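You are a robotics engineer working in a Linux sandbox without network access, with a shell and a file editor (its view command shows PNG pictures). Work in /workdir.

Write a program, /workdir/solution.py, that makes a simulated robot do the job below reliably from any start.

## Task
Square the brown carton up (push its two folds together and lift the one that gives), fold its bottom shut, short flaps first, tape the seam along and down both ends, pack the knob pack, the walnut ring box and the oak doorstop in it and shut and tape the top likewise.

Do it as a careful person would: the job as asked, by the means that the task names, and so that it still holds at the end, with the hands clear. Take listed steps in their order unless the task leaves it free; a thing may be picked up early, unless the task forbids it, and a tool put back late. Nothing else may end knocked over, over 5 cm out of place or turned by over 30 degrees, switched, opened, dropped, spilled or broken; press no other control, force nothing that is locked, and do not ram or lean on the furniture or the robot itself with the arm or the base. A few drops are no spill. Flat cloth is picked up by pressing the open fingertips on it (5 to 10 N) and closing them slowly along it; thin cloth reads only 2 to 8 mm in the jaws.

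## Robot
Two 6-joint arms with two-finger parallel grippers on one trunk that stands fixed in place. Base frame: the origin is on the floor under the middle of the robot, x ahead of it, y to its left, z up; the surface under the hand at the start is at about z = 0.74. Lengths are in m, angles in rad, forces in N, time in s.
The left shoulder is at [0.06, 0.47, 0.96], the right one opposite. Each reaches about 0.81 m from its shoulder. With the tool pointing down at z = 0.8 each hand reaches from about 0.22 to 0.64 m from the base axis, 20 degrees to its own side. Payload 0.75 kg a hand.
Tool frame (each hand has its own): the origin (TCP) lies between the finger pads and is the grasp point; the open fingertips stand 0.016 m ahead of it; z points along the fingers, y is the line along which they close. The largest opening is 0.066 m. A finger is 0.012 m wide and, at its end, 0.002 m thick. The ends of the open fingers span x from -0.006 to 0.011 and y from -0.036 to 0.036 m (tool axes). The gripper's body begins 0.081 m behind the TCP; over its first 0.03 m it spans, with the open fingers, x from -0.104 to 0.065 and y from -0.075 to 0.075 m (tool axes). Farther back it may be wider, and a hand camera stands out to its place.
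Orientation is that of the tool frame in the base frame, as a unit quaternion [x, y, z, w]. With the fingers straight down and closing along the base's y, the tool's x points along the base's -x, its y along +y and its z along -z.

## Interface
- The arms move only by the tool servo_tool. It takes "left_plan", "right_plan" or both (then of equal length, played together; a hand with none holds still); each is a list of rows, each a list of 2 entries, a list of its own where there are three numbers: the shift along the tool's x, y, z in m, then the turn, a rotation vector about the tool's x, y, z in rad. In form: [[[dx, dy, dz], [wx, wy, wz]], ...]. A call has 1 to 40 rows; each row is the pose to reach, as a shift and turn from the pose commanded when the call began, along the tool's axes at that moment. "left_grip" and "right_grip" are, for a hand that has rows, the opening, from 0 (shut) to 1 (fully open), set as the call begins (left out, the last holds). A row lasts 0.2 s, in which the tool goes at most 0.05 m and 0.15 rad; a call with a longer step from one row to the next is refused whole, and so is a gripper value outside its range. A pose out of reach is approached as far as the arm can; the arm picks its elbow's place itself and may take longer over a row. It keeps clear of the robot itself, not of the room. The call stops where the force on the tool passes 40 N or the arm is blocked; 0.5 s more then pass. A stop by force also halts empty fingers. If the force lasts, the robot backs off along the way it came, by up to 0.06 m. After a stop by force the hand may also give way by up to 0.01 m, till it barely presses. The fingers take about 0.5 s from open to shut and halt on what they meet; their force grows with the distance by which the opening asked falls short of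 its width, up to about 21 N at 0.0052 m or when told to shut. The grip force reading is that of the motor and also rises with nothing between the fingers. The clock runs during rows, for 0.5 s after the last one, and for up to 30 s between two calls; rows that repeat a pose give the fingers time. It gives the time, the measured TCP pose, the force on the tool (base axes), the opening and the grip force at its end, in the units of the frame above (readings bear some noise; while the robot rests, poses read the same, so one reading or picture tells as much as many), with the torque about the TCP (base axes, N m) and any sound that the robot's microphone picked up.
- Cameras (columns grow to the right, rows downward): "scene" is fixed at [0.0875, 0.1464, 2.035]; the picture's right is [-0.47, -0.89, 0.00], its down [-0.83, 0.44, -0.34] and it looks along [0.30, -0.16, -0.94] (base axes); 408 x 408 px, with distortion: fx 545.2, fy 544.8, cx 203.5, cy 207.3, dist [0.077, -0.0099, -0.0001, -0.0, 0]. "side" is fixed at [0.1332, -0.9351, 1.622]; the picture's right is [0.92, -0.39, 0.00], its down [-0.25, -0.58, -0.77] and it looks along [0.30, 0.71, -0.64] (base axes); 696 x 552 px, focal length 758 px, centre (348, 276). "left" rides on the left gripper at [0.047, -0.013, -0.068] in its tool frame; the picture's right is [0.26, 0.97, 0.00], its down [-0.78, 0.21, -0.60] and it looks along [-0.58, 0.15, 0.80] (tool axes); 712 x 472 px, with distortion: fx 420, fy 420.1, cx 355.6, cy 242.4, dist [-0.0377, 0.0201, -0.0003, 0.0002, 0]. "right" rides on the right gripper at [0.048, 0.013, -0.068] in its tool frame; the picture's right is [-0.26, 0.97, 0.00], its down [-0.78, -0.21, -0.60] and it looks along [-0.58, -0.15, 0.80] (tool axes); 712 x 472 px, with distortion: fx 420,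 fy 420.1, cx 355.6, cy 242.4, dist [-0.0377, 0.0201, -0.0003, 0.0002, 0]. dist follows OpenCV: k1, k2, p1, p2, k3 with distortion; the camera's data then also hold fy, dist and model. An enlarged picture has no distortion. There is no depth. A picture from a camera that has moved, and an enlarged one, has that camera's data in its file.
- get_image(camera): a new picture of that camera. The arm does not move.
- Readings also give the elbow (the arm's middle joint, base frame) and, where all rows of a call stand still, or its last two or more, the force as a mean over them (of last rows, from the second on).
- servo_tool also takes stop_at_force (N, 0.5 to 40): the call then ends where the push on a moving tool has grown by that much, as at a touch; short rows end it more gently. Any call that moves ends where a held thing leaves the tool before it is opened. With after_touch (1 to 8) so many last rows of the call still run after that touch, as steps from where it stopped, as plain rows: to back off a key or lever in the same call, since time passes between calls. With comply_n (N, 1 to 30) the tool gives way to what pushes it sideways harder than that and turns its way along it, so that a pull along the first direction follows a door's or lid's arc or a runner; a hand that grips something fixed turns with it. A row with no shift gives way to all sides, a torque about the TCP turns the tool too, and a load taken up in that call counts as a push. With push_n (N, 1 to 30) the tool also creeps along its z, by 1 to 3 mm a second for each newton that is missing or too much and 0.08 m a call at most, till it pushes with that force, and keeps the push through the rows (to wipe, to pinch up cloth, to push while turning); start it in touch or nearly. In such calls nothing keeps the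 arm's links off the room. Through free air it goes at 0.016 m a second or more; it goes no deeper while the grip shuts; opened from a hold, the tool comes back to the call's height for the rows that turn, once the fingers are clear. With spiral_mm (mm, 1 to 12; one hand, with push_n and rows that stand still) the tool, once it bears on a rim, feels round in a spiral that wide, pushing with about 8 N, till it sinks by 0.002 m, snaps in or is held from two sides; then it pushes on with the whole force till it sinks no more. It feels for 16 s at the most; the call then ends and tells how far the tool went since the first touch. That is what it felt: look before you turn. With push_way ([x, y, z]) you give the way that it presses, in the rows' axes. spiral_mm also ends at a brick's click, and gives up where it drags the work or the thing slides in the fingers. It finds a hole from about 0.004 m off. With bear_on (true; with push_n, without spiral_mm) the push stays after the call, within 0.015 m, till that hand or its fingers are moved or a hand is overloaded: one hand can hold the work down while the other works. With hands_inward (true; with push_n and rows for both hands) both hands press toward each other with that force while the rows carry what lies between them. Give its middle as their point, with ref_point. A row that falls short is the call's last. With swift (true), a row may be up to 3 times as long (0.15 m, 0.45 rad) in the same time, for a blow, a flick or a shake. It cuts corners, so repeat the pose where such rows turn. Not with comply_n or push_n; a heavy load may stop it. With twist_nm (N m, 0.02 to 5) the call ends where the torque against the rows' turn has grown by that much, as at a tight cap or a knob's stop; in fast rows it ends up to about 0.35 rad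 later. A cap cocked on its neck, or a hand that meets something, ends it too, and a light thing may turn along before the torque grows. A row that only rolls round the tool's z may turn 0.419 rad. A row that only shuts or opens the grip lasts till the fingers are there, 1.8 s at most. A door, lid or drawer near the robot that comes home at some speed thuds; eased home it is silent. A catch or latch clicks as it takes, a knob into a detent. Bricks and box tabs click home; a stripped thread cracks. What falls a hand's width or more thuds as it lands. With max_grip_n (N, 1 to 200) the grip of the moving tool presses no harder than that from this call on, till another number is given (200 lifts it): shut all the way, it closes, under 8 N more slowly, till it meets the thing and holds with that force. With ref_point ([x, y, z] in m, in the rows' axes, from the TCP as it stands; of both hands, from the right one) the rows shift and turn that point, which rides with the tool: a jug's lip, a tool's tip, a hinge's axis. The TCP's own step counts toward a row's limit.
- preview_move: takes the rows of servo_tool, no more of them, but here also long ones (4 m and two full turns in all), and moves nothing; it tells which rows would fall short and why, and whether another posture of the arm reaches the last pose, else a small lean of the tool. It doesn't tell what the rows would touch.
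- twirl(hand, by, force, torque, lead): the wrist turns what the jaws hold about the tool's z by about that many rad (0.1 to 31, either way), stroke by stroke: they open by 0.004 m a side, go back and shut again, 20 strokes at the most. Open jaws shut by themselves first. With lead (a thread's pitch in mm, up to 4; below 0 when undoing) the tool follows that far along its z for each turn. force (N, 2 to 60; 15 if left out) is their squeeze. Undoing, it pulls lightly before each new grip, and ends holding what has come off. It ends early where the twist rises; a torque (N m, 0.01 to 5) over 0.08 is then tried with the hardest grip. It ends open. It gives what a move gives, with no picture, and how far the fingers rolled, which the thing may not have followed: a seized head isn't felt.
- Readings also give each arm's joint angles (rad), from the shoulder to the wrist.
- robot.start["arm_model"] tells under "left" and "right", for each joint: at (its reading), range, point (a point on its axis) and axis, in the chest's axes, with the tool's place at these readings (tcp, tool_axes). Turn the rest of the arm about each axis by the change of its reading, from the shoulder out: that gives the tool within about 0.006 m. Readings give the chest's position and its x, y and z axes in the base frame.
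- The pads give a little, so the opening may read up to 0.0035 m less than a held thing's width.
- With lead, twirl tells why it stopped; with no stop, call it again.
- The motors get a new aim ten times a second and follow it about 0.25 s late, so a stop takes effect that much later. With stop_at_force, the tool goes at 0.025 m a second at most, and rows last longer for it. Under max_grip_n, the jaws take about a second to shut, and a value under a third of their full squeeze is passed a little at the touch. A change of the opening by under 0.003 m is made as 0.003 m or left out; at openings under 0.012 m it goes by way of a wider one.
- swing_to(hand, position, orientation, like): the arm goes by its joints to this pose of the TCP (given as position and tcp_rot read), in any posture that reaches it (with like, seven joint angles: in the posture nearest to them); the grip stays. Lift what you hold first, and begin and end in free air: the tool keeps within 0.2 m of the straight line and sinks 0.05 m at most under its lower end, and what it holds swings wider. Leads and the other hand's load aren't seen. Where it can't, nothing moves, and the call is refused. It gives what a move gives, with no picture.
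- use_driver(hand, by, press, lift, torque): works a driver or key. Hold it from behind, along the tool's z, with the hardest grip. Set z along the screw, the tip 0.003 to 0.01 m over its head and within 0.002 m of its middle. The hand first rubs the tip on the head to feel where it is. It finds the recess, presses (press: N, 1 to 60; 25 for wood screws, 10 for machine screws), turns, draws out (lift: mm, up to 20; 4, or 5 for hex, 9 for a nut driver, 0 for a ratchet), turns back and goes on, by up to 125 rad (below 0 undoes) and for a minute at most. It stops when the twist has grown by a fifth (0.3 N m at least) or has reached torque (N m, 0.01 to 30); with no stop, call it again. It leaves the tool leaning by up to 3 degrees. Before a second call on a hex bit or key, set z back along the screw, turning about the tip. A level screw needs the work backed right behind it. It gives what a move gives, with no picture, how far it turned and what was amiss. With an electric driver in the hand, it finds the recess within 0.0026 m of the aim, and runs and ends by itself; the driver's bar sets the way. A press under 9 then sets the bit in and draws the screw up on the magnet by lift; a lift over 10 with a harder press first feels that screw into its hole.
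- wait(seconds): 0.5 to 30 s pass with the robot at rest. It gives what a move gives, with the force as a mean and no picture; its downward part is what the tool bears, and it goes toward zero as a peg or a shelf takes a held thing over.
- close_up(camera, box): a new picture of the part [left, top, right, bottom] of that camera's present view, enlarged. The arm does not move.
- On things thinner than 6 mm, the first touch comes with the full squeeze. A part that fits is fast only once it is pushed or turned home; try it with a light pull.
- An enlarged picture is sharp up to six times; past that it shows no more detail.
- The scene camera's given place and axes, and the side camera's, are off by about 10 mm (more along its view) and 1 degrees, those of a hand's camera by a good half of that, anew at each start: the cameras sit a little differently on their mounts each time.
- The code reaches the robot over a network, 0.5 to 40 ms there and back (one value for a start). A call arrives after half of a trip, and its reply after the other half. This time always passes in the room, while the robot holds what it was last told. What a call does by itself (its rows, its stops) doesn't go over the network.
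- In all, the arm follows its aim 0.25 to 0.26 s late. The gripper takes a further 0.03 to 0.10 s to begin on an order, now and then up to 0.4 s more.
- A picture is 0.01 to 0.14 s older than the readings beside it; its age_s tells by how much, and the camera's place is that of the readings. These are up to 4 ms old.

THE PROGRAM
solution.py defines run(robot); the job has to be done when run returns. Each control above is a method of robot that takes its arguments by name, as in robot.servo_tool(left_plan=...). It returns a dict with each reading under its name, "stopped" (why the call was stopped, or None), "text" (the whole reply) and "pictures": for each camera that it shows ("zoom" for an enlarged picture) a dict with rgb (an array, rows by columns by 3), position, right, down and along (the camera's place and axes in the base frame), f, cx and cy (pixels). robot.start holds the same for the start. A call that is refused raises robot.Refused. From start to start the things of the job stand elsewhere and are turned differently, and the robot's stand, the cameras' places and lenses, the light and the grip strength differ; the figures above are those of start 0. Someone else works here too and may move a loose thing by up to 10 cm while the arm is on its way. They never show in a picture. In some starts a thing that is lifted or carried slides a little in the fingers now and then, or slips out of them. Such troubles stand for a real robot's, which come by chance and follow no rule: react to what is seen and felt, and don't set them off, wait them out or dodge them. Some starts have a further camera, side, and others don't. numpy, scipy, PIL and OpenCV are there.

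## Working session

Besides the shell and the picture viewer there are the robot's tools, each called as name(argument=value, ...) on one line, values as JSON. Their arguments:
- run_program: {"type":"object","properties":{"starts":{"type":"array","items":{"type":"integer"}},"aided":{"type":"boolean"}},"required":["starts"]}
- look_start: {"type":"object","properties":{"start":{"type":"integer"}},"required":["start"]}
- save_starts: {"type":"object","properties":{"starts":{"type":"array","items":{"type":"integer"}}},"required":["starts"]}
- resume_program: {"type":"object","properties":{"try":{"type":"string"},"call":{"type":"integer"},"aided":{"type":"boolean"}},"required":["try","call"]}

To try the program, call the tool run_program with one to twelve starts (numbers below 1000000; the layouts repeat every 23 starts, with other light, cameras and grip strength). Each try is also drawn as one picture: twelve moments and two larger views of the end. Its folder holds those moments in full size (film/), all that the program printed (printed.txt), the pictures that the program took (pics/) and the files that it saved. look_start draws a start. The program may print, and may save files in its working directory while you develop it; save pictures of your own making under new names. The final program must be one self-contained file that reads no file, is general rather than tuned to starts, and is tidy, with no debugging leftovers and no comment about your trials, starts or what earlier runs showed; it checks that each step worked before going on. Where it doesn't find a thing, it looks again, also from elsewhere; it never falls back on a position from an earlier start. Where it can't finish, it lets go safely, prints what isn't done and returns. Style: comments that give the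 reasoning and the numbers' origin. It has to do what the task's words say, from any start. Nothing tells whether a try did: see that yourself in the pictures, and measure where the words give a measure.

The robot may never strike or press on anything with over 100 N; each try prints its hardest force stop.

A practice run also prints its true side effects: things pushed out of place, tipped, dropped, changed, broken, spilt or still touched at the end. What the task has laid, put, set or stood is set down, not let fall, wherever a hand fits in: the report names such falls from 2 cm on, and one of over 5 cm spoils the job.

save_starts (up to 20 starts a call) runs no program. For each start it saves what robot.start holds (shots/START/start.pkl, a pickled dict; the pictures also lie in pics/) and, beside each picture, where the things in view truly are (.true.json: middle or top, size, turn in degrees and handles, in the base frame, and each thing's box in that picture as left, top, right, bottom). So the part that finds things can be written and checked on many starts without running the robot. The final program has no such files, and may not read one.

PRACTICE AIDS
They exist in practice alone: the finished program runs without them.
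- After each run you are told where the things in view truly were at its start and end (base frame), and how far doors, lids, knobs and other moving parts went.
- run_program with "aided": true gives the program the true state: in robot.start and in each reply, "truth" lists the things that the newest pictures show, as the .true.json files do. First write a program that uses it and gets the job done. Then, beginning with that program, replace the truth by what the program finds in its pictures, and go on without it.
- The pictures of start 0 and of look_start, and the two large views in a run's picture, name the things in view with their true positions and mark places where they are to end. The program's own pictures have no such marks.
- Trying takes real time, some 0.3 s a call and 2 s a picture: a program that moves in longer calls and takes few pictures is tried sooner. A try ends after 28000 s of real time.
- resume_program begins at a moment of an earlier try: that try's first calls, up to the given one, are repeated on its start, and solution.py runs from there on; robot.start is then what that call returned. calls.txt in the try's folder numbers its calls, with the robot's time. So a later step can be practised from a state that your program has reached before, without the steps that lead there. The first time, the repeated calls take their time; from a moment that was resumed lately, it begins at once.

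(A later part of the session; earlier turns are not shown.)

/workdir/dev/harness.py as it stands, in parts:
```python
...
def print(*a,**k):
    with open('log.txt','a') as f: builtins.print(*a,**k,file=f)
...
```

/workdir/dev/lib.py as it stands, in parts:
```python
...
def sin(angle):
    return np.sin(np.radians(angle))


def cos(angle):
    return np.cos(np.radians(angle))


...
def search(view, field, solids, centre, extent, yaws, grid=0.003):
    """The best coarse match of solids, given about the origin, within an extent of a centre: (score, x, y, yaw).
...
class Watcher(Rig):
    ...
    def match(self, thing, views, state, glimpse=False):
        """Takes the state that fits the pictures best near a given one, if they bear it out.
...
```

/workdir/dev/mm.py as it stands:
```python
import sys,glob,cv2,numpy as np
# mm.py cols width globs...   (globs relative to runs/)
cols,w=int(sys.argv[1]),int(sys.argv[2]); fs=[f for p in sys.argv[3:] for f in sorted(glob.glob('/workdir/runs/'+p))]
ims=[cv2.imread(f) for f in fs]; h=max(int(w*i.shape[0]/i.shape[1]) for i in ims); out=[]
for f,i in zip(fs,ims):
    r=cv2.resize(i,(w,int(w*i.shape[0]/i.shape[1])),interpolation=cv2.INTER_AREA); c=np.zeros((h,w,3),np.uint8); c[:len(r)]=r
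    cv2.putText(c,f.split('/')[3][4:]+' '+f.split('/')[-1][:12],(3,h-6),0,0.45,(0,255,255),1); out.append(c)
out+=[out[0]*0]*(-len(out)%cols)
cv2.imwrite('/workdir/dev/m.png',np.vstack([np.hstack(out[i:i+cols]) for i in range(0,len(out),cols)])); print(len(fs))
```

View /workdir/dev/m.png

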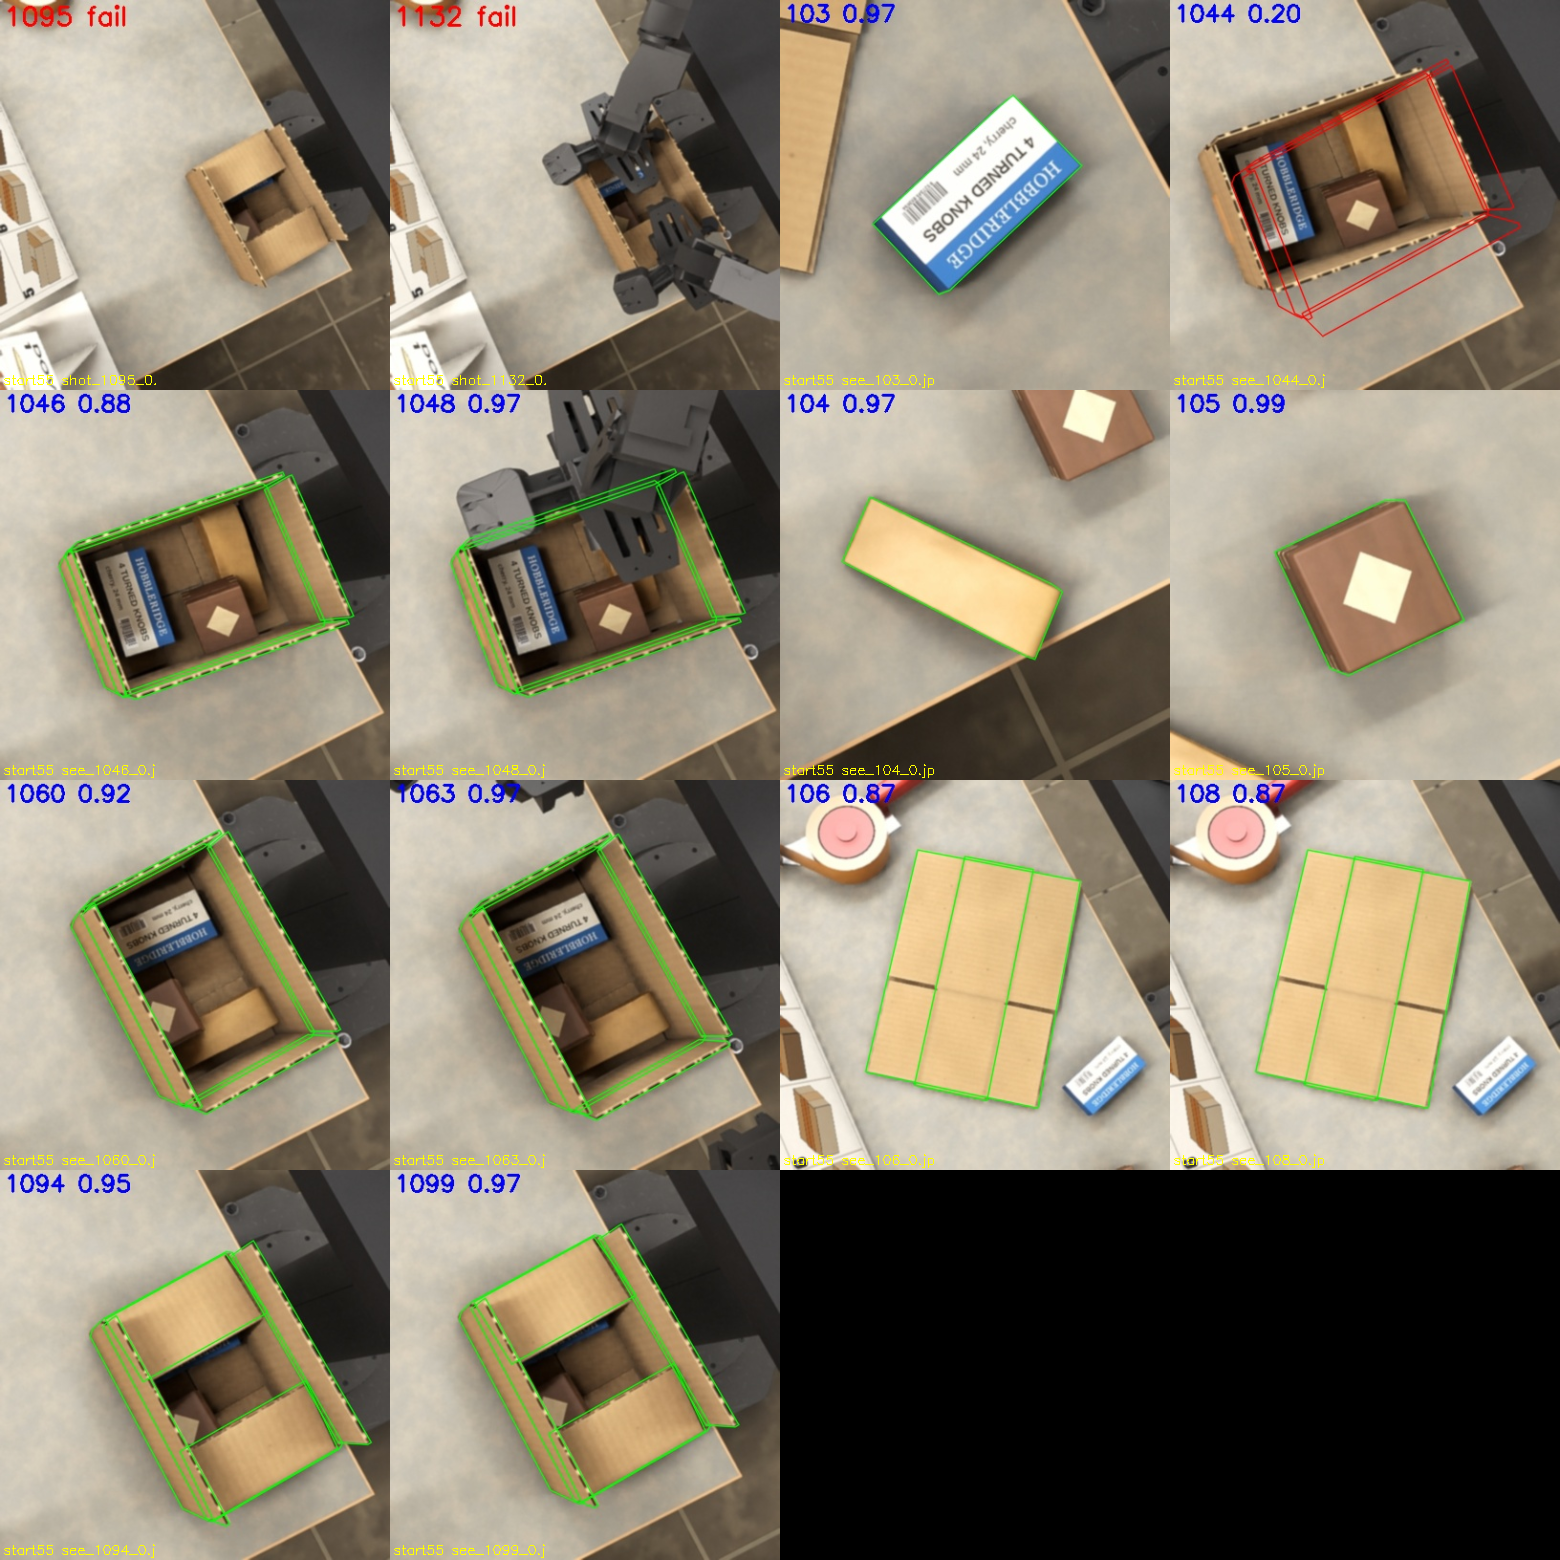

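```bash
cd /workdir; cat > dev/st.py <<'EOF'
import re,sys,glob,numpy as np
for d in sorted(glob.glob('runs/10[0-9]_*')):
    T={}; out=[]; fs=[]
    for l in open(d+'/trace.txt'):
        for m in re.finditer(r'\[(carton|pack|box|doorstop) \[(-?\d+) (-?\d+) (-?\d+)\] (-?\d+) t(\d+)',l): T[m[1]]=[int(x) for x in m.groups()[1:]]
        if 'settle<pack' in l or 'catch_up<settle' in l and fs:
            m=re.search(r'F\[(-?\d+) (-?\d+) (-?\d+)\]',l); fs.append(int(m[3]))
        if ' grip<pack' in l: mx=max(fs); pre=dict(T); fs=[]
        elif 'pick<' in l or 'turn_by' in l: fs=[]
        if 'servo pack<' in l and 'carton' in T:
            n=['pack','doorstop','box'][len(out)%3]; c=T['carton']; y=np.radians((c[3]+90)%180-90); s=1 if abs(c[3])<90 else -1
            R=np.array([[np.cos(y),np.sin(y)],[-np.sin(y),np.cos(y)]])
            p=R@(np.array(T[n][:2])-c[:2])-(0,67*s)
            out.append(f"{re.search(r' ([lr]) .',l)[1]} {p[0]:4.0f} {p[1]:4.0f} yaw{(T[n][3]-c[3]+45)%90-45:3d} t{T[n][4]:<2d} F{mx:<2d}")
    print(d[5:],' | '.join(out))
EOF
python3 dev/st.py
```

```text
100_start28 l   49  133 yaw  1 t0  F2  | r  -63  142 yaw -2 t0  F2  | r  -11  169 yaw  0 t0  F2 
100_start32 r   43  147 yaw  1 t0  F2  | l  -62  133 yaw  2 t0  F2  | r   -8  167 yaw  0 t4  F2 
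100_start38 l   47  126 yaw -4 t0  F3  | l  -65  132 yaw  2 t0  F2  | l  -10  103 yaw -1 t4  F2 
100_start42 r   46  148 yaw  0 t0  F2  | l  -63  138 yaw  2 t0  F2  | l  -12  104 yaw  0 t4  F1 
100_start43 r   58  149 yaw  2 t0  F2  | l  -57  129 yaw  1 t0  F2  | r   -5  165 yaw -2 t4  F2 
100_start45 r   50  141 yaw  1 t0  F2  | l  -60  126 yaw  2 t0  F1  | l  -13  103 yaw -3 t2  F2 
100_start48 l   54  126 yaw -3 t0  F2  | l  -60  128 yaw  3 t0  F2  | r   -7  169 yaw  0 t0  F2 
100_start49 l   57  128 yaw  2 t0  F2  | l  -58  131 yaw  5 t0  F2  | l   -5  104 yaw  1 t4  F2 
100_start50 r   52  141 yaw -1 t0  F2  | l  -60  129 yaw  2 t0  F2  | r   -8  164 yaw -1 t0  F2 
100_start51 l   47  128 yaw  1 t0  F2  | r  -66  147 yaw -1 t0  F2  | r  -10  175 yaw -1 t4  F2 
100_start52 r   54  143 yaw  0 t0  F2  | r  -58  138 yaw -3 t0  F2  | r   -5  163 yaw -1 t0  F2 
100_start53 r   56  146 yaw -2 t0  F2  | l  -58  134 yaw  4 t0  F1  | r   -6  168 yaw  0 t0  F2 
101_start45 r   51  145 yaw  1 t0  F2  | l  -59  130 yaw  1 t0  F1  | l   -6  100 yaw -1 t2  F3 
101_start52 r   54  143 yaw  1 t0  F2  | r  -58  142 yaw -4 t0  F2  | r   -5  164 yaw  0 t0  F2 
101_start54 r   55  146 yaw  2 t0  F2  | r  -58  140 yaw -1 t0  F1  | l   -4  103 yaw  0 t4  F2 
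101_start55 r   47  142 yaw  0 t0  F2  | l  -62  138 yaw  0 t0  F2  | r  -30  166 yaw  1 t21 F22
101_start56 l   55  121 yaw  0 t0  F2  | l  -60  131 yaw  0 t0  F2  | l   -5   99 yaw -1 t4  F2 
101_start57 l   49  127 yaw  0 t0  F2  | l  -64  132 yaw  3 t0  F2  | r  -13  168 yaw -1 t4  F2 
101_start58 l   54  128 yaw  1 t0  F2  | r  -56  141 yaw  1 t0  F2  | l   -5  103 yaw  0 t4  F2 
101_start59 r   49  145 yaw  1 t0  F2  | l  -61  135 yaw  0 t0  F2  | l  -10  102 yaw  1 t4  F2 
101_start60 l   49  136 yaw  3 t0  F2  | l  -61  140 yaw  2 t0  F2  | l  -13  110 yaw -1 t4  F2 
101_start61 l   49  126 yaw  0 t0  F2  | l  -65  134 yaw  2 t0  F2  | r  -12  168 yaw -1 t4  F2 
101_start62 r   53  143 yaw  2 t0  F2  | r  -57  141 yaw -1 t0  F2  | r   -6  166 yaw -1 t0  F2 
101_start63 l   49  123 yaw -1 t0  F2  | r  -57  133 yaw  0 t0  F2  | r   -7  167 yaw -1 t0  F2 
```

```bash
cd /workdir; grep -n "grip<pack" runs/101_start55/trace.txt | cut -c1-60; n=$(grep "grip<pack" runs/101_start55/trace.txt | head -1 | cut -d' ' -f1); awk -v n=$n '$1>=n-20 && $1<=n+2' runs/101_start55/trace.txt | cut -c1-170; awk -v n=$n '$1>=n-24 && $1<=n+2' runs/101_start55/log.txt | grep -E "hold|see" | cut -c1-150; grep -E "^[0-9]+ (roll|hold)" runs/101_start55/log.txt | awk '$1<800' | grep -E "roll -[0-9]|hold" | cut -c1-120 | tail -32
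```

```text
908:908 servo grip<pack r [412 31 789] c[2 5 8] F[-1 -2 1] w
1009:1009 servo grip<pack l [314 -57 793] c[5 -3 12] F[0 0 1
1041:1041 servo grip<pack r [355 28 772] c[15 -13 -7] F[-6 -
888 servo catch_up<settle r [564 -414 790] c[8 -1 10] F[-4 0 1] w66
889 servo settle<pick r [566 -414 765] c[5 -2 7] F[-1 -1 1] w66
890 servo catch_up<settle r [566 -414 763] c[3 -2 6] F[2 0 2] w66
891 servo grip<pick r [566 -415 763] c[4 -2 7] F[2 1 4] w48
892 servo pick<pack r [545 -388 819] c[4 4 18] F[6 2 -3] w48 [pack [519 -354 813] -59 t1]
893 get_i hand_view<check_hold
894 servo swing<approach r [367 -11 965] c[-1 1 6] F[0 1 1] w48 [pack [363 -55 960] 89 t2]
895 close zoom<close_view
896 get_i hand_view<check_hold
897 servo settle<pack r [364 18 939] c[2 4 13] F[-4 -6 -1] w48 [pack [361 -26 935] 90 t2]
898 servo catch_up<settle r [366 21 944] c[3 3 13] F[-5 -6 -2] w48
899 servo settle<pack r [370 22 909] c[-1 2 8] F[0 2 2] w48 [pack [366 -21 905] 89 t2]
900 servo catch_up<settle r [368 19 902] c[-2 3 13] F[2 3 1] w48
901 servo catch_up<settle r [366 19 901] c[-1 4 16] F[1 2 0] w48
902 servo catch_up<settle r [364 18 901] c[1 6 20] F[-1 -1 -2] w48
903 servo catch_up<settle r [365 19 907] c[2 6 19] F[-3 -4 -2] w48
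904 servo settle<pack r [368 31 867] c[-2 5 8] F[1 0 1] w48 [pack [364 -11 864] 89 t2]
905 servo catch_up<settle r [366 31 857] c[-1 4 7] F[1 2 1] w48 [pack [362 -11 854] 89 t2]
906 servo settle<pack r [413 33 831] c[0 3 8] F[1 2 1] w48 [pack [411 -10 828] 89 t18]
907 servo settle<pack r [412 31 789] c[1 5 8] F[0 0 2] w48 [pack [409 -12 785] 89 t18]
908 servo grip<pack r [412 31 789] c[2 5 8] F[-1 -2 1] w60 [pack [412 -13 763] 90 t0]
909 servo pack<<lambda> r [363 -5 958] c[2 0 21] F[5 7 0] w60
910 servo swing<park r [286 -594 1053] c[0 -1 4] F[3 -1 1] w60
884 see walnut [ 592 -309] [53] 0.99 1.00 | ([0.588, -0.31], -37.0)
886 see knob p [ 544 -384] [-58] 0.98 0.50 | ([0.539, -0.382], -59.0)
893 hold seat [ 1 -1 -1  0  1  0] 0.86 ['0.023', '0.048']
895 see carton [366 -17] [ 0 -1 -1  0  1  1] 0.91 0.55 | ([0.365, -0.085], 180.0)
896 hold seat [ 0  0 -1  0  0  0] 0.83 ['0.023', '0.048']
436 roll -111 -42 76 true [-109 1 -58] own [-102 7 -44] tw -5 sw -1 C 350 -56 -33 fl 0 lead -2 9 29 d6
437 roll -165 70 25 true [-183 12 61] own [-172 10 65] tw -4 sw 1 C 350 -56 -33 fl 1 lead -2 9 29 d0
440 roll -60 110 0 true [-76 15 114] own [-66 11 113] tw -3 sw 2 C 351 -55 -33 fl 0 lead -2 9 29 d0
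447 hold seat [ 2  2 -3 -7 -1 -3] 0.72 ['0.066', '0.022']
552 hold seat [ 5  0 -2  1  2  1] 0.86 ['0.066', '0.022']
562 hold seat [-1 -1 -1  2  0  1] 0.70 ['0.066', '0.022']
570 hold seat [ 1 -1  0  3  1  1] 0.63 ['0.066', '0.022']
574 hold seat [ 7  1 -4 -4  2 -2] 0.50 ['0.066', '0.022']
589 roll -20 16 5 true [-22 8 14] own [-15 3 13] tw -2 sw 2 C 358 -36 -35 fl 1 lead -1 12 28 d3
591 roll -90 16 15 true [-93 3 13] own [-85 -1 13] tw -2 sw 2 C 358 -35 -35 fl 1 lead -1 12 28 d3
592 roll -122 6 79 true [-121 11 6] own [-117 4 11] tw -2 sw 2 C 358 -35 -35 fl 0 lead -1 12 28 d0
598 hold seat [-3 -1  1  0 -2  0] 0.90 ['0.065', '0.022']
602 roll -118 -6 82 true [-117 -4 -10] own [-114 1 -4] tw -2 sw -1 C 358 -36 -35 fl 0 lead -3 4 18 d0
604 roll -111 -6 82 true [-109 -4 -29] own [-105 2 -19] tw -3 sw -1 C 359 -39 -34 fl 0 lead -3 5 18 d3
606 roll -111 -42 76 true [-108 -3 -60] own [-100 4 -45] tw -5 sw -1 C 359 -39 -34 fl 0 lead -3 7 25 d7
607 roll -165 70 25 true [-183 2 57] own [-169 3 59] tw -4 sw 1 C 359 -39 -34 fl 0 lead -3 7 25 d0
610 roll -60 110 0 true [-70 -4 107] own [-58 -4 104] tw -4 sw 1 C 360 -30 -33 fl 0 lead -3 7 25 d0
617 hold seat [ 1  1 -4 -5 -1 -1] 0.73 ['0.066', '0.022']
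701 hold seat [ 6  0 -2  0  1  0] 0.89 ['0.066', '0.022']
713 hold seat [-1  0  0  1  0 -1] 0.68 ['0.066', '0.022']
722 hold seat [1 0 0 2 0 3] 0.73 ['0.066', '0.022']
730 hold seat [-4  1 -2 -2 -1 -1] 0.55 ['0.066', '0.022']
748 roll -20 16 5 true [-19 0 15] own [-15 2 17] tw -1 sw -0 C 357 -31 -33 fl 0 lead -1 11 29 d0
750 roll -90 16 15 true [-98 -5 12] own [-95 -2 14] tw -1 sw -0 C 357 -31 -33 fl 0 lead -1 14 29 d0
752 roll -122 6 79 true [-119 1 10] own [-121 3 11] tw -1 sw -0 C 357 -31 -33 fl 0 lead -3 6 23 d0
759 hold seat [ 1 -1  4  0  0  0] 0.72 ['0.065', '0.022']
762 roll -118 -6 82 true [-116 -3 -7] own [-114 1 -4] tw -2 sw -0 C 356 -33 -33 fl 0 lead -3 4 19 d0
764 roll -111 -6 82 true [-110 -3 -21] own [-106 3 -14] tw -3 sw -0 C 360 -37 -32 fl 0 lead -3 4 19 d5
766 roll -111 -42 76 true [-109 -4 -55] own [-103 3 -45] tw -4 sw -1 C 361 -37 -32 fl 0 lead -3 6 25 d8
767 roll -165 70 25 true [-184 -2 57] own [-173 1 59] tw -4 sw 0 C 361 -37 -32 fl 0 lead -3 6 25 d0
770 roll -60 110 0 true [-71 0 107] own [-65 1 106] tw -2 sw 1 C 362 -31 -31 fl 0 lead -3 6 25 d0
777 hold seat [ 1  0 -4 -1 -1  1] 0.74 ['0.066', '0.022']
```

```bash
cd /workdir; cat > dev/ne.py <<'EOF'
import re,sys,glob
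for d in sorted(glob.glob('runs/%s_*'%sys.argv[1])):
    o=[]
    for l in open(d+'/log.txt'):
        m=re.match(r'\d+ roll (-\d+) (-?\d+) (\d+) true \[(\S+) (\S+) (\S+)\] own \[(\S+) (\S+) (\S+)\] tw (\S+).* lead (\S+) (\S+) (\S+) d(\d+)',l)
        if m and -140<int(m[1])<-100: o.append(f"{m[4]:>4},{m[5]:>3},{m[6]:>3} o{m[9]:>3} L{m[13]:>3} t{m[10]:>2}")
        if re.match(r'\d+ tape [01]',l): print(d[-2:],' | '.join(o),l.split('tape')[1].strip()); o=[]
EOF
python3 dev/ne.py 101; awk '$1>=592 && $1<=606' runs/101_start55/trace.txt | grep servo | cut -c1-110
```

```text
45 -124,  6, 10 o 10 L 23 t 0 | -115,  0, -7 o -6 L 20 t 0 | -109,  2,-20 o-16 L 20 t-1 | -108, -1,-54 o-45 L 31 t-2 1.00 [60. 60.]
45 -125,  2,  6 o 10 L 22 t-1 | -119,  6, -8 o -5 L 19 t-1 | -112,  1,-22 o-14 L 19 t-2 | -112,  4,-55 o-43 L 24 t-4 1.00 [70. 70.]
52 -122,  3,  7 o 10 L 23 t-1 | -116,  4,-11 o -5 L 20 t-1 | -107,  9,-27 o-16 L 20 t-3 | -108,  8,-62 o-42 L 27 t-6 1.00 [60. 40.]
52 -128,  6,  6 o 11 L 23 t-1 | -123,  2, -8 o -4 L 20 t-1 | -112,  0,-26 o-13 L 20 t-4 | -113,  1,-64 o-44 L 24 t-7 1.00 [70. 70.]
54 -113,  0, 11 o 11 L 28 t 0 | -112, -3, -7 o -7 L 19 t 0 | -108, -2,-20 o-17 L 19 t-0 | -108,  0,-55 o-45 L 31 t-3 1.00 [60. 60.]
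54 -125, -2,  9 o 10 L 23 t 0 | -123, -1, -4 o -3 L 23 t 0 | -114, -1,-17 o-12 L 23 t-2 | -114, -1,-53 o-42 L 26 t-4 1.00 [70. 70.]
55 -122,  6,  6 o 10 L 26 t-2 | -116, -2, -9 o -5 L 18 t-1 | -109,  0,-24 o-17 L 18 t-3 | -109,  1,-58 o-44 L 29 t-5 0.87 [10. 60.]
55 -121, 11,  6 o 11 L 28 t-2 | -117, -4,-10 o -4 L 18 t-2 | -109, -4,-29 o-19 L 18 t-3 | -108, -3,-60 o-45 L 25 t-5 1.00 [10. 60.]
55 -119,  1, 10 o 11 L 23 t-1 | -116, -3, -7 o -4 L 19 t-2 | -110, -3,-21 o-14 L 19 t-3 | -109, -4,-55 o-45 L 25 t-4 1.00 [60. 60.]
56 -118,  0,  6 o  9 L 23 t-1 | -114,  3,-10 o -3 L 18 t-2 | -106,  5,-30 o-17 L 18 t-4 | -108,  4,-69 o-44 L 25 t-8 1.00 [60. 60.]
56 -128,  0,  6 o  8 L 23 t-2 | -119,  0,-13 o -6 L 20 t-2 | -115,  1,-42 o-15 L 20 t-9 | -115, -7,-74 o-43 L 25 t-11 1.00 [70. 70.]
57 -112, 11,  8 o 10 L 27 t-1 | -116,  3, -7 o -4 L 19 t-1 | -108,  4,-23 o-16 L 19 t-2 | -107,  2,-53 o-45 L 28 t-3 1.00 [60. 60.]
57 -125,  7, 10 o 13 L 28 t-1 | -124,  3, -8 o -3 L 17 t-2 | -115,  0,-25 o-16 L 17 t-3 | -114,  0,-61 o-46 L 25 t-6 1.00 [70. 70.]
58 -120,  2,  9 o 11 L 25 t 0 | -115,  2, -9 o -6 L 19 t-0 | -108,  2,-21 o-15 L 19 t-1 | -108,  3,-57 o-45 L 30 t-4 1.00 [55. 60.]
58 -123,  5, 10 o 12 L 27 t-0 | -121,  1, -7 o -5 L 19 t-0 | -114, -2,-22 o-14 L 19 t-2 | -113,  0,-56 o-45 L 24 t-4 1.00 [70. 70.]
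59 -115,  2, 10 o 10 L 26 t 1 | -113, -1, -6 o -6 L 19 t 1 | -108,  3,-16 o-15 L 19 t 0 | -107,  3,-50 o-45 L 26 t-1 1.00 [60. 55.]
59 -124,  4,  9 o 11 L 29 t 0 | -123, -3,-11 o -9 L 18 t-0 | -115, -7,-24 o-15 L 18 t-3 | -114, -2,-57 o-45 L 25 t-4 1.00 [70. 70.]
60 -118,  4,  7 o 10 L 26 t-1 | -115, -1, -6 o -5 L 18 t-0 | -108,  0,-21 o-16 L 18 t-1 | -108, -1,-56 o-45 L 25 t-4 1.00 [60. 60.]
60 -124,  1, 10 o 12 L 27 t-1 | -121,  4, -9 o -6 L 15 t-1 | -113,  2,-26 o-18 L 15 t-3 | -116,  3,-62 o-45 L 24 t-6 1.00 [70. 70.]
61 -118,  4,  4 o 11 L 27 t-2 | -117,  4,-10 o -4 L 19 t-3 | -107,  4,-22 o-15 L 19 t-3 | -108,  3,-58 o-43 L 24 t-5 1.00 [60. 55.]
61 -120,  1, 11 o 13 L 28 t-1 | -122,  1, -8 o -6 L 19 t-1 | -115,  4,-22 o-14 L 19 t-3 | -115,  4,-57 o-44 L 25 t-5 1.00 [70. 70.]
62 -115,  6,  4 o 10 L 27 t-1 | -114,  5,-11 o -6 L 17 t-1 | -107,  4,-27 o-19 L 17 t-2 | -107,  4,-63 o-45 L 30 t-5 1.00 [55. 60.]
62 -123,  5,  9 o 10 L 28 t-0 | -114, -1,-15 o -5 L 19 t-3 | -113, -5,-32 o-15 L 19 t-5 | -115,-16,-75 o-45 L 27 t-10 1.00 [70. 70.]
63 -118,  4, 10 o 12 L 27 t-1 | -118,  1, -5 o -3 L 22 t-1 | -107,  4,-21 o-14 L 22 t-3 | -108,  3,-56 o-45 L 25 t-4 1.00 [60. 55.]
63 -128, -2,  8 o  8 L 24 t-1 | -124,  1, -5 o -4 L 24 t-1 | -115, -3,-28 o-12 L 24 t-6 | -114, -8,-61 o-42 L 28 t-8 1.00 [70. 70.]
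592 servo roll<lay_tape r [127 148 978] c[-3 4 24] F[3 -10 -3] w22 [gun [159 110 989] -34 t84]
593 servo settle<hold_down l [380 12 928] c[2 -3 24] F[-1 0 -2] w66
594 servo settle<hold_down l [369 -9 939] c[0 -1 11] F[-5 9 -2] w66
595 servo press<hold_down l [368 -8 905] c[-4 5 -18] F[0 1 18] w65
596 servo press<hold_down l [368 -8 904] c[-4 6 -21] F[2 -3 22] w65
600 servo roll<lay_tape r [129 145 957] c[-3 3 22] F[1 -4 -2] w22 [gun [159 106 972] -36 t83]
601 servo catch_up<roll r [123 142 954] c[-1 2 18] F[1 -3 -3] w22
602 servo catch_up<roll r [123 141 952] c[-2 2 16] F[0 0 -2] w22
603 servo roll<lay_tape r [132 135 937] c[28 -3 30] F[-7 11 -5] w22 [gun [161 96 952] -37 t82]
604 servo roll<lay_tape r [131 132 935] c[30 -4 34] F[-8 13 -6] w22
605 servo roll<lay_tape r [137 128 921] c[30 -4 30] F[-8 11 -6] w22 [gun [168 88 930] -37 t82]
606 servo roll<lay_tape r [144 127 930] c[28 -4 32] F[-7 11 -6] w22 [gun [174 87 936] -38 t83]
```

```bash
cd /workdir; grep -E "^[0-9]+ (roll|hold)" runs/101_start55/log.txt | awk '$1<436 && $1>380' | cut -c1-120; grep -hE "roll -90 " runs/101_*/log.txt | awk '{printf "%s %s %s; ", $7,$8,$9}'; python3 dev/mm.py 3 500 '101_start55/tape_0463*' '101_start55/tape_0632*'
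```

```text
381 roll 111 -37 -60 true [113 8 -51] own [113 3 -47] tw 1 sw 2 C 346 -51 -36 fl 1 lead -1 5 17 d0
382 roll 121 -37 -60 true [117 7 -43] own [117 5 -39] tw 1 sw 1 C 346 -51 -36 fl 1 lead -1 5 17 d0
384 hold seat [-2  0 -2  3  0  1] 0.62 ['0.066', '0.022']
387 roll 120 -11 -62 true [117 8 -14] own [120 5 -10] tw 0 sw 2 C 346 -51 -36 fl 1 lead 4 6 26 d0
389 roll 111 -11 -62 true [113 11 -16] own [116 6 -12] tw 0 sw 2 C 346 -51 -36 fl 1 lead 4 6 26 d0
390 roll 121 -11 -62 true [120 11 -8] own [123 5 -4] tw 1 sw 3 C 346 -51 -36 fl 1 lead 4 6 26 d0
392 hold seat [ 2 -2  1  6  1  3] 0.57 ['0.066', '0.022']
395 roll 94 27 -5 true [93 15 27] own [96 1 27] tw -1 sw 5 C 346 -51 -36 fl 1 lead -2 5 26 d0
397 hold seat [-2  1 -2 -2 -1 -1] 0.43 ['0.066', '0.022']
398 roll 90 24 -5 true [88 13 25] own [93 0 25] tw -1 sw 4 C 346 -51 -36 fl 1 lead -2 5 26 d0
401 roll 90 16 -5 true [83 11 14] own [90 1 13] tw -2 sw 3 C 347 -51 -36 fl 1 lead -2 12 26 d2
403 roll 52 16 0 true [57 10 14] own [65 2 13] tw -2 sw 3 C 348 -49 -36 fl 1 lead -2 12 26 d3
414 roll -20 16 5 true [-22 5 14] own [-15 -3 13] tw -2 sw 3 C 349 -47 -36 fl 1 lead -2 9 26 d3
416 roll -90 16 15 true [-93 -1 13] own [-86 -9 13] tw -2 sw 2 C 350 -46 -36 fl 1 lead -2 12 26 d2
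417 roll -122 6 79 true [-122 6 6] own [-118 -1 10] tw -2 sw 2 C 350 -46 -36 fl 1 lead -2 12 26 d0
427 hold seat [-4 -1  1  0 -2  0] 0.96 ['0.065', '0.022']
431 roll -118 -6 82 true [-116 -2 -9] own [-116 0 -5] tw -1 sw -0 C 348 -52 -36 fl 0 lead -2 3 18 d0
433 roll -111 -6 82 true [-109 0 -24] own [-108 3 -17] tw -3 sw -0 C 350 -55 -34 fl 0 lead -2 3 18 d3
[-86 0 14]; [-89 -1 12]; [-95 -1 13]; [-94 -2 12]; [-83 -8 14]; [-87 -6 12]; [-93 -1 13]; [-93 3 13]; [-98 -5 12]; [-88 0 14]; [-92 0 12]; [-86 2 14]; [-92 -1 12]; [-86 3 14]; [-92 -2 12]; [-85 -5 14]; [-88 -2 12]; [-87 -6 14]; [-91 -6 12]; [-89 -3 13]; [-89 -4 12]; [-89 -4 14]; [-86 1 12]; [-85 -5 14]; [-86 -1 12]; 6
```

View /workdir/dev/m.png

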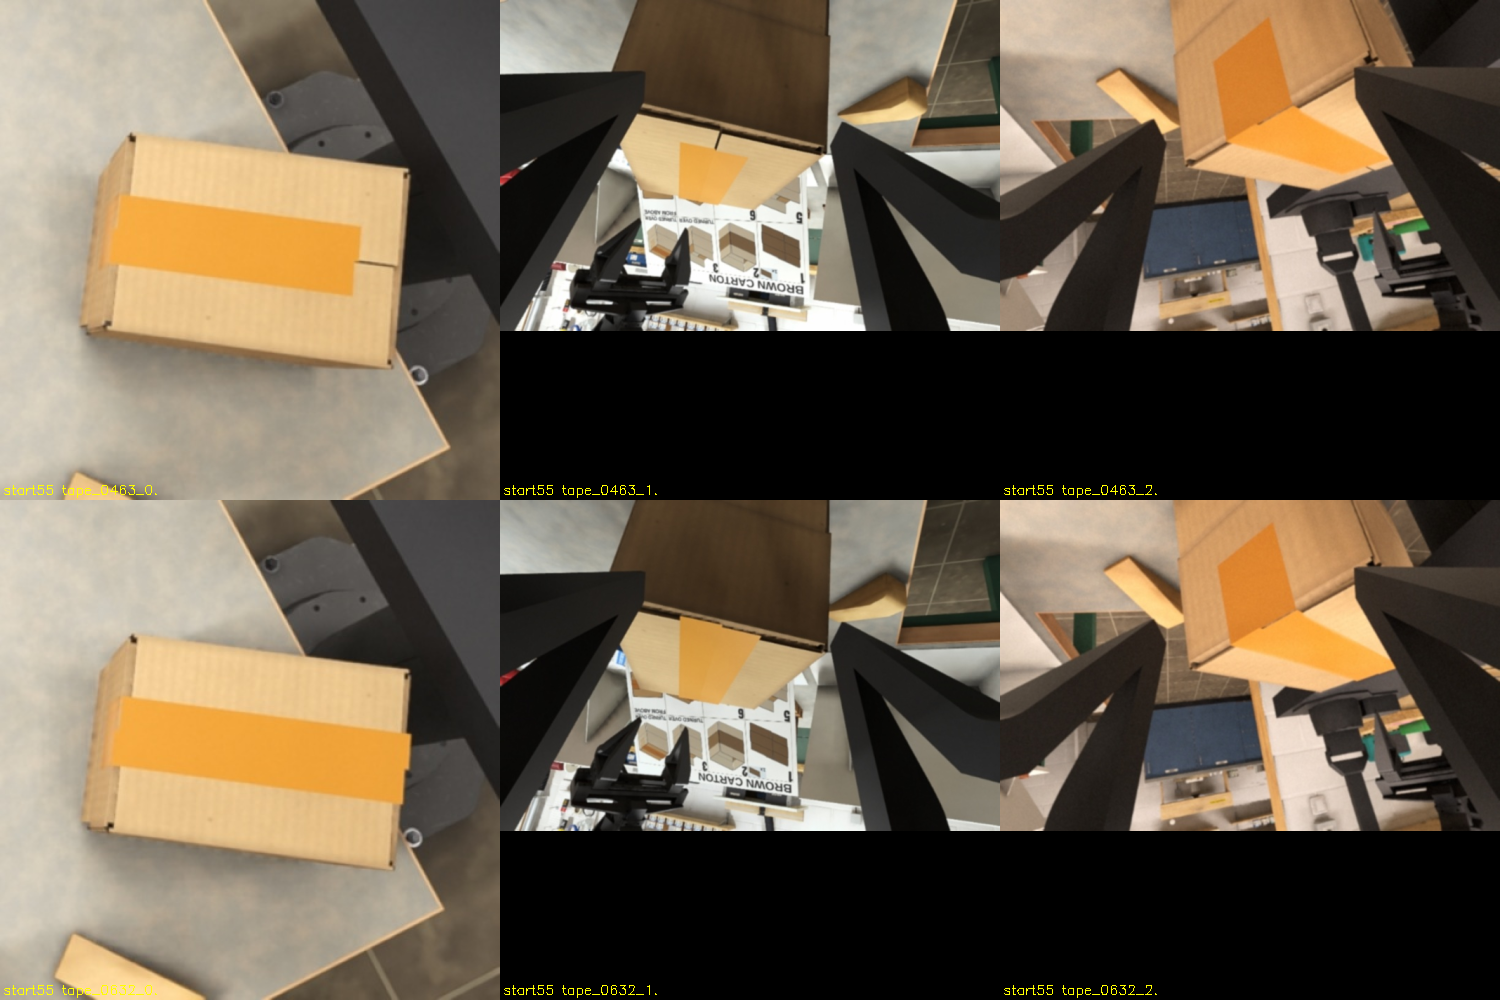

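```bash
cd /workdir; grep -E "^==" runs/101_start56/log.txt runs/101_start60/log.txt | cut -d: -f2 | tr '\n' ' '; awk '$1>=485 && $1<=700' runs/101_start56/trace.txt | grep -E "grip<(pick|set_down|turn_by|pack)" | cut -c1-100; python3 dev/mm.py 4 390 '101_start56/shot_*' '101_start60/shot_*'
```

```text
== cal 54 == survey 107 == square 223 == stand 249 == gun 352 == bottom 447 == over 479 == knob 681 == doorstop 759 == ring 791 == gun 904 == top 991 == cal 54 == survey 107 == square 208 == stand 233 == gun 337 == bottom 423 == over 458 == knob 622 == doorstop 659 == ring 691 == gun 805 == top 889 491 servo grip<turn_by_flap r [387 -96 866] c[2 0 7] F[1 1 4] w2
494 servo grip<turn_by_flap r [365 -81 866] c[-5 5 9] F[1 0 1] w32
522 servo grip<pick l [619 132 772] c[2 -6 12] F[4 0 3] w53
532 servo grip<set_down l [412 159 773] c[4 0 7] F[0 -3 2] w66
551 servo grip<pick l [383 158 771] c[-1 -3 3] F[0 0 5] w53
560 servo grip<set_down l [383 159 772] c[-1 -3 5] F[0 0 2] w66
612 servo grip<pick l [532 130 768] c[7 -1 10] F[-4 2 2] w37
626 servo grip<set_down l [321 168 768] c[-1 1 1] F[0 0 0] w58
642 servo grip<pick l [580 43 761] c[4 -1 8] F[0 0 2] w53
650 servo grip<set_down l [534 162 759] c[3 -4 9] F[-3 2 3] w66
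662 servo grip<pick l [564 110 762] c[1 -5 11] F[3 -2 3] w48
679 servo grip<pack l [412 -65 791] c[-1 -5 8] F[1 -2 2] w60 [pack [417 -28 763] 90 t0]
13
```

View /workdir/dev/m.png

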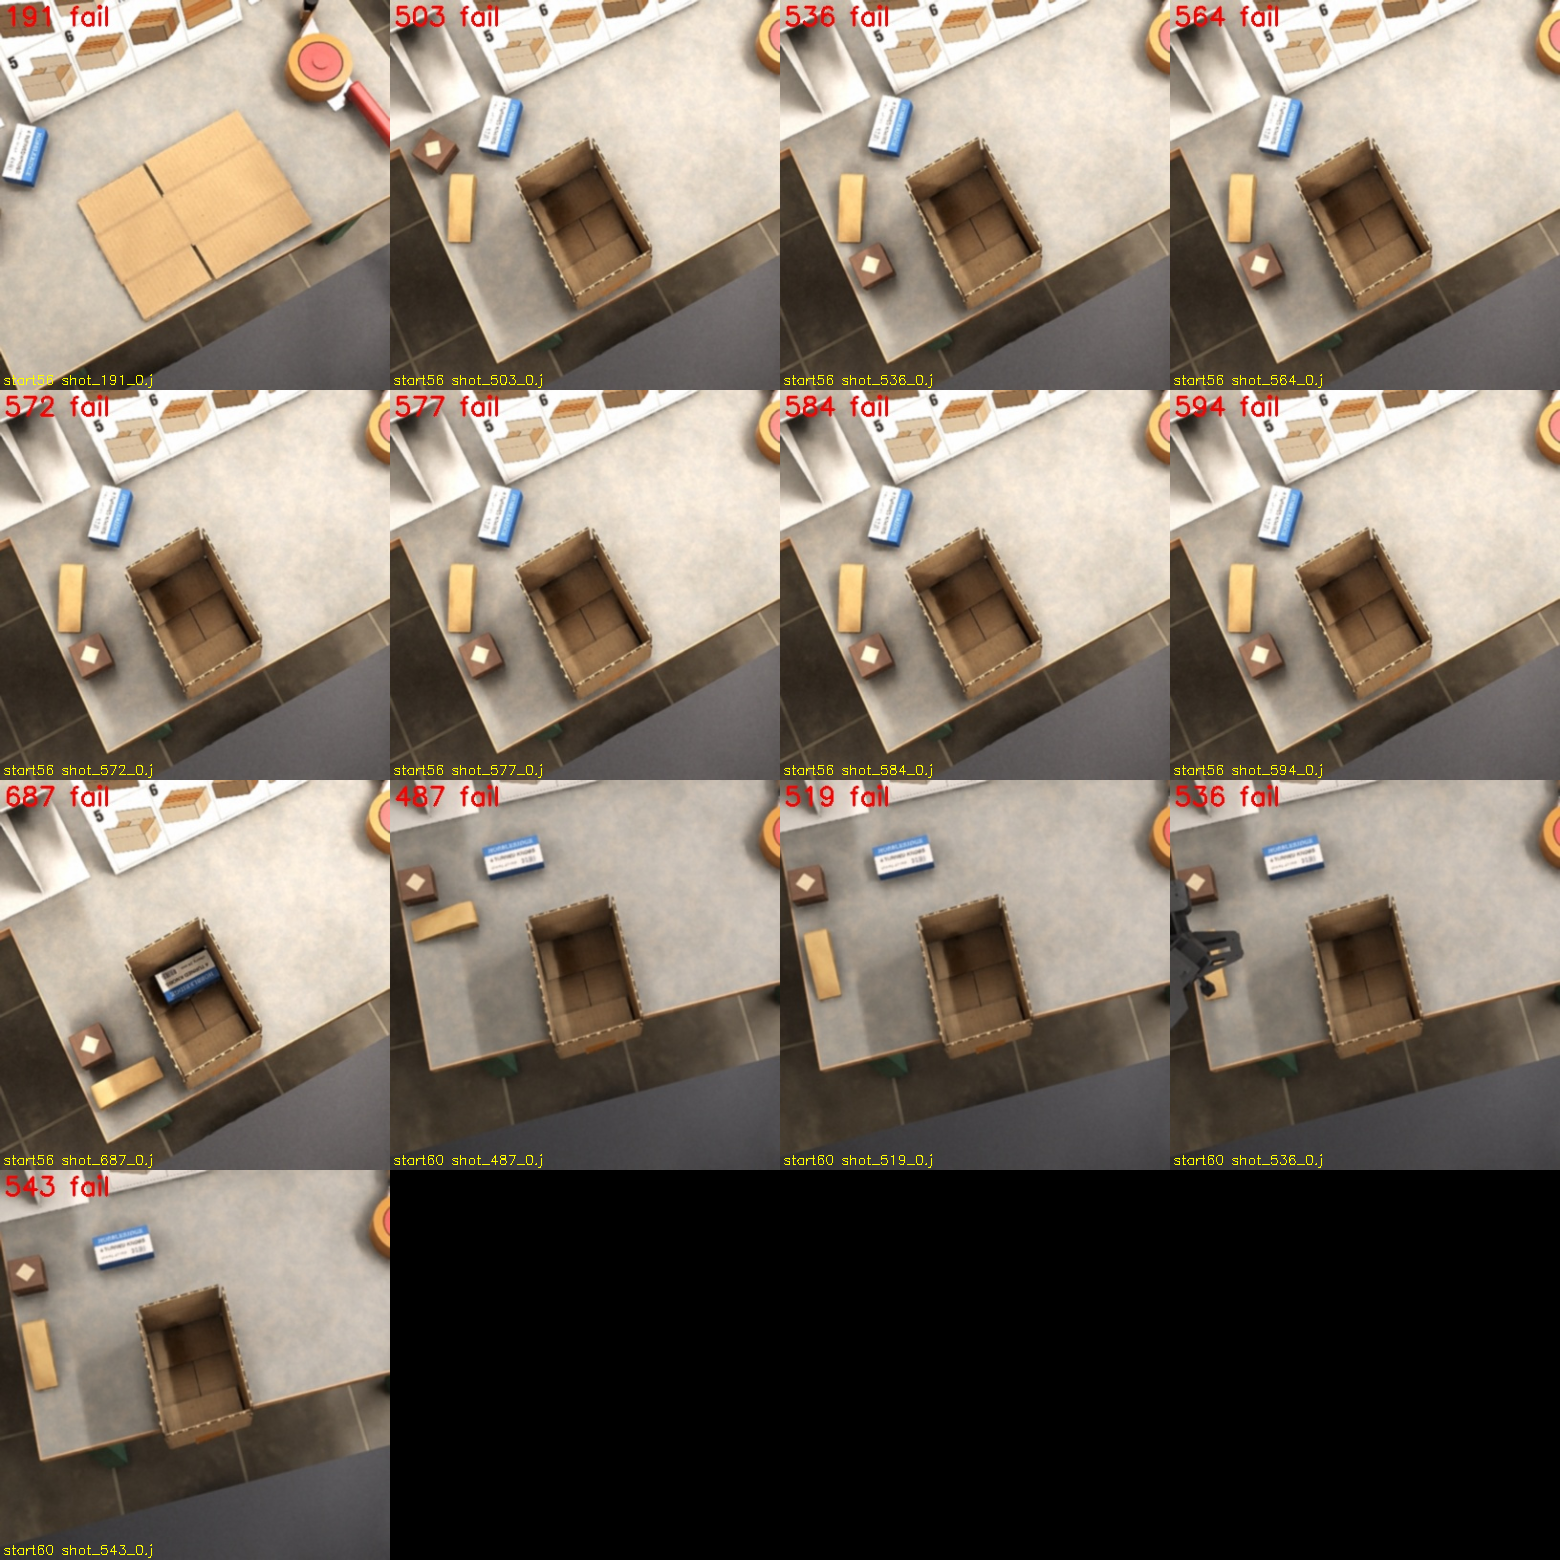

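```bash
cd /workdir; grep -H "FAIL" runs/09[3-9]*/log.txt runs/10*/log.txt | grep -E "held thing|no longer|not in the hand|squarely" | sed 's/runs.//; s/.log.txt:/ /' | cut -c1-120 | sed 's/: stopped in row/ row/; s/the held.*//'; ls -d runs/09[3-9]* runs/10* | wc -l
```

```text
093_start10 137 FAIL set_aside>pick : the oak doorstop is not held squarely
093_start10 384 FAIL shut>take_gun>settle  row 7 (right hand): 
093_start10 632 FAIL pack>close_in>approach>swing  row 5 (left hand): 
094_start22 153 FAIL set_aside>pick  row 7 (right hand): 
094_start24 509 FAIL shut>tidy_gun>put_gun_back>settle  row 4 (right hand): 
094_start28 614 FAIL shut>bring_gun>swing_gun>swing  row 10 (right hand): 
095_start20 495 FAIL set_aside>pick  row 7 (left hand): 
095_start24 574 FAIL pack>pick  row 6 (right hand): 
095_start24 593 FAIL pack>pick  row 7 (right hand): 
095_start32 331 FAIL shut>take_gun>settle  row 10 (right hand): 
095_start32 338 FAIL let_go let_go>put_gun_back>see_gun>check_gun the tape gun is not in the hand
096_start23 584 FAIL pack>pick  row 7 (left hand): 
096_start28 570 FAIL pack>pick : the walnut ring box is not held squarely
096_start28 885 FAIL shut>tidy_gun>put_gun_back>swing_gun>swing  row 8 (right hand): 
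096_start32 558 FAIL shut>bring_gun  row 5 (right hand): 
096_start40 186 FAIL set_aside>pick  row 7 (right hand): 
099_start28 503 FAIL set_aside>pick  row 6 (left hand): 
099_start32 185 FAIL set_aside>pick  row 7 (right hand): 
099_start40 1009 FAIL shut>lay_tape>roll>check_gun : the tape gun is not in the hand
099_start43 396 FAIL shut>tidy_gun>put_gun_back>swing_gun>swing  row 20 (right hand): 
100_start38 126 FAIL set_aside>pick : the walnut ring box is not held squarely
100_start48 690 FAIL shut>bring_gun>swing_gun>swing  row 7 (right hand): 
100_start49 125 FAIL set_aside>pick  row 6 (left hand): 
100_start49 170 FAIL set_aside>set_down>approach>swing  row 10 (left hand): 
100_start51 130 FAIL set_aside>pick  row 7 (right hand): 
101_start45 522 FAIL pack>pick : the knob pack is not held squarely
101_start52 666 FAIL pack>pick  row 7 (right hand): 
101_start60 535 FAIL set_aside>pick  row 6 (left hand): 
101_start62 347 FAIL shut>take_gun>settle  row 11 (right hand): 
86
```

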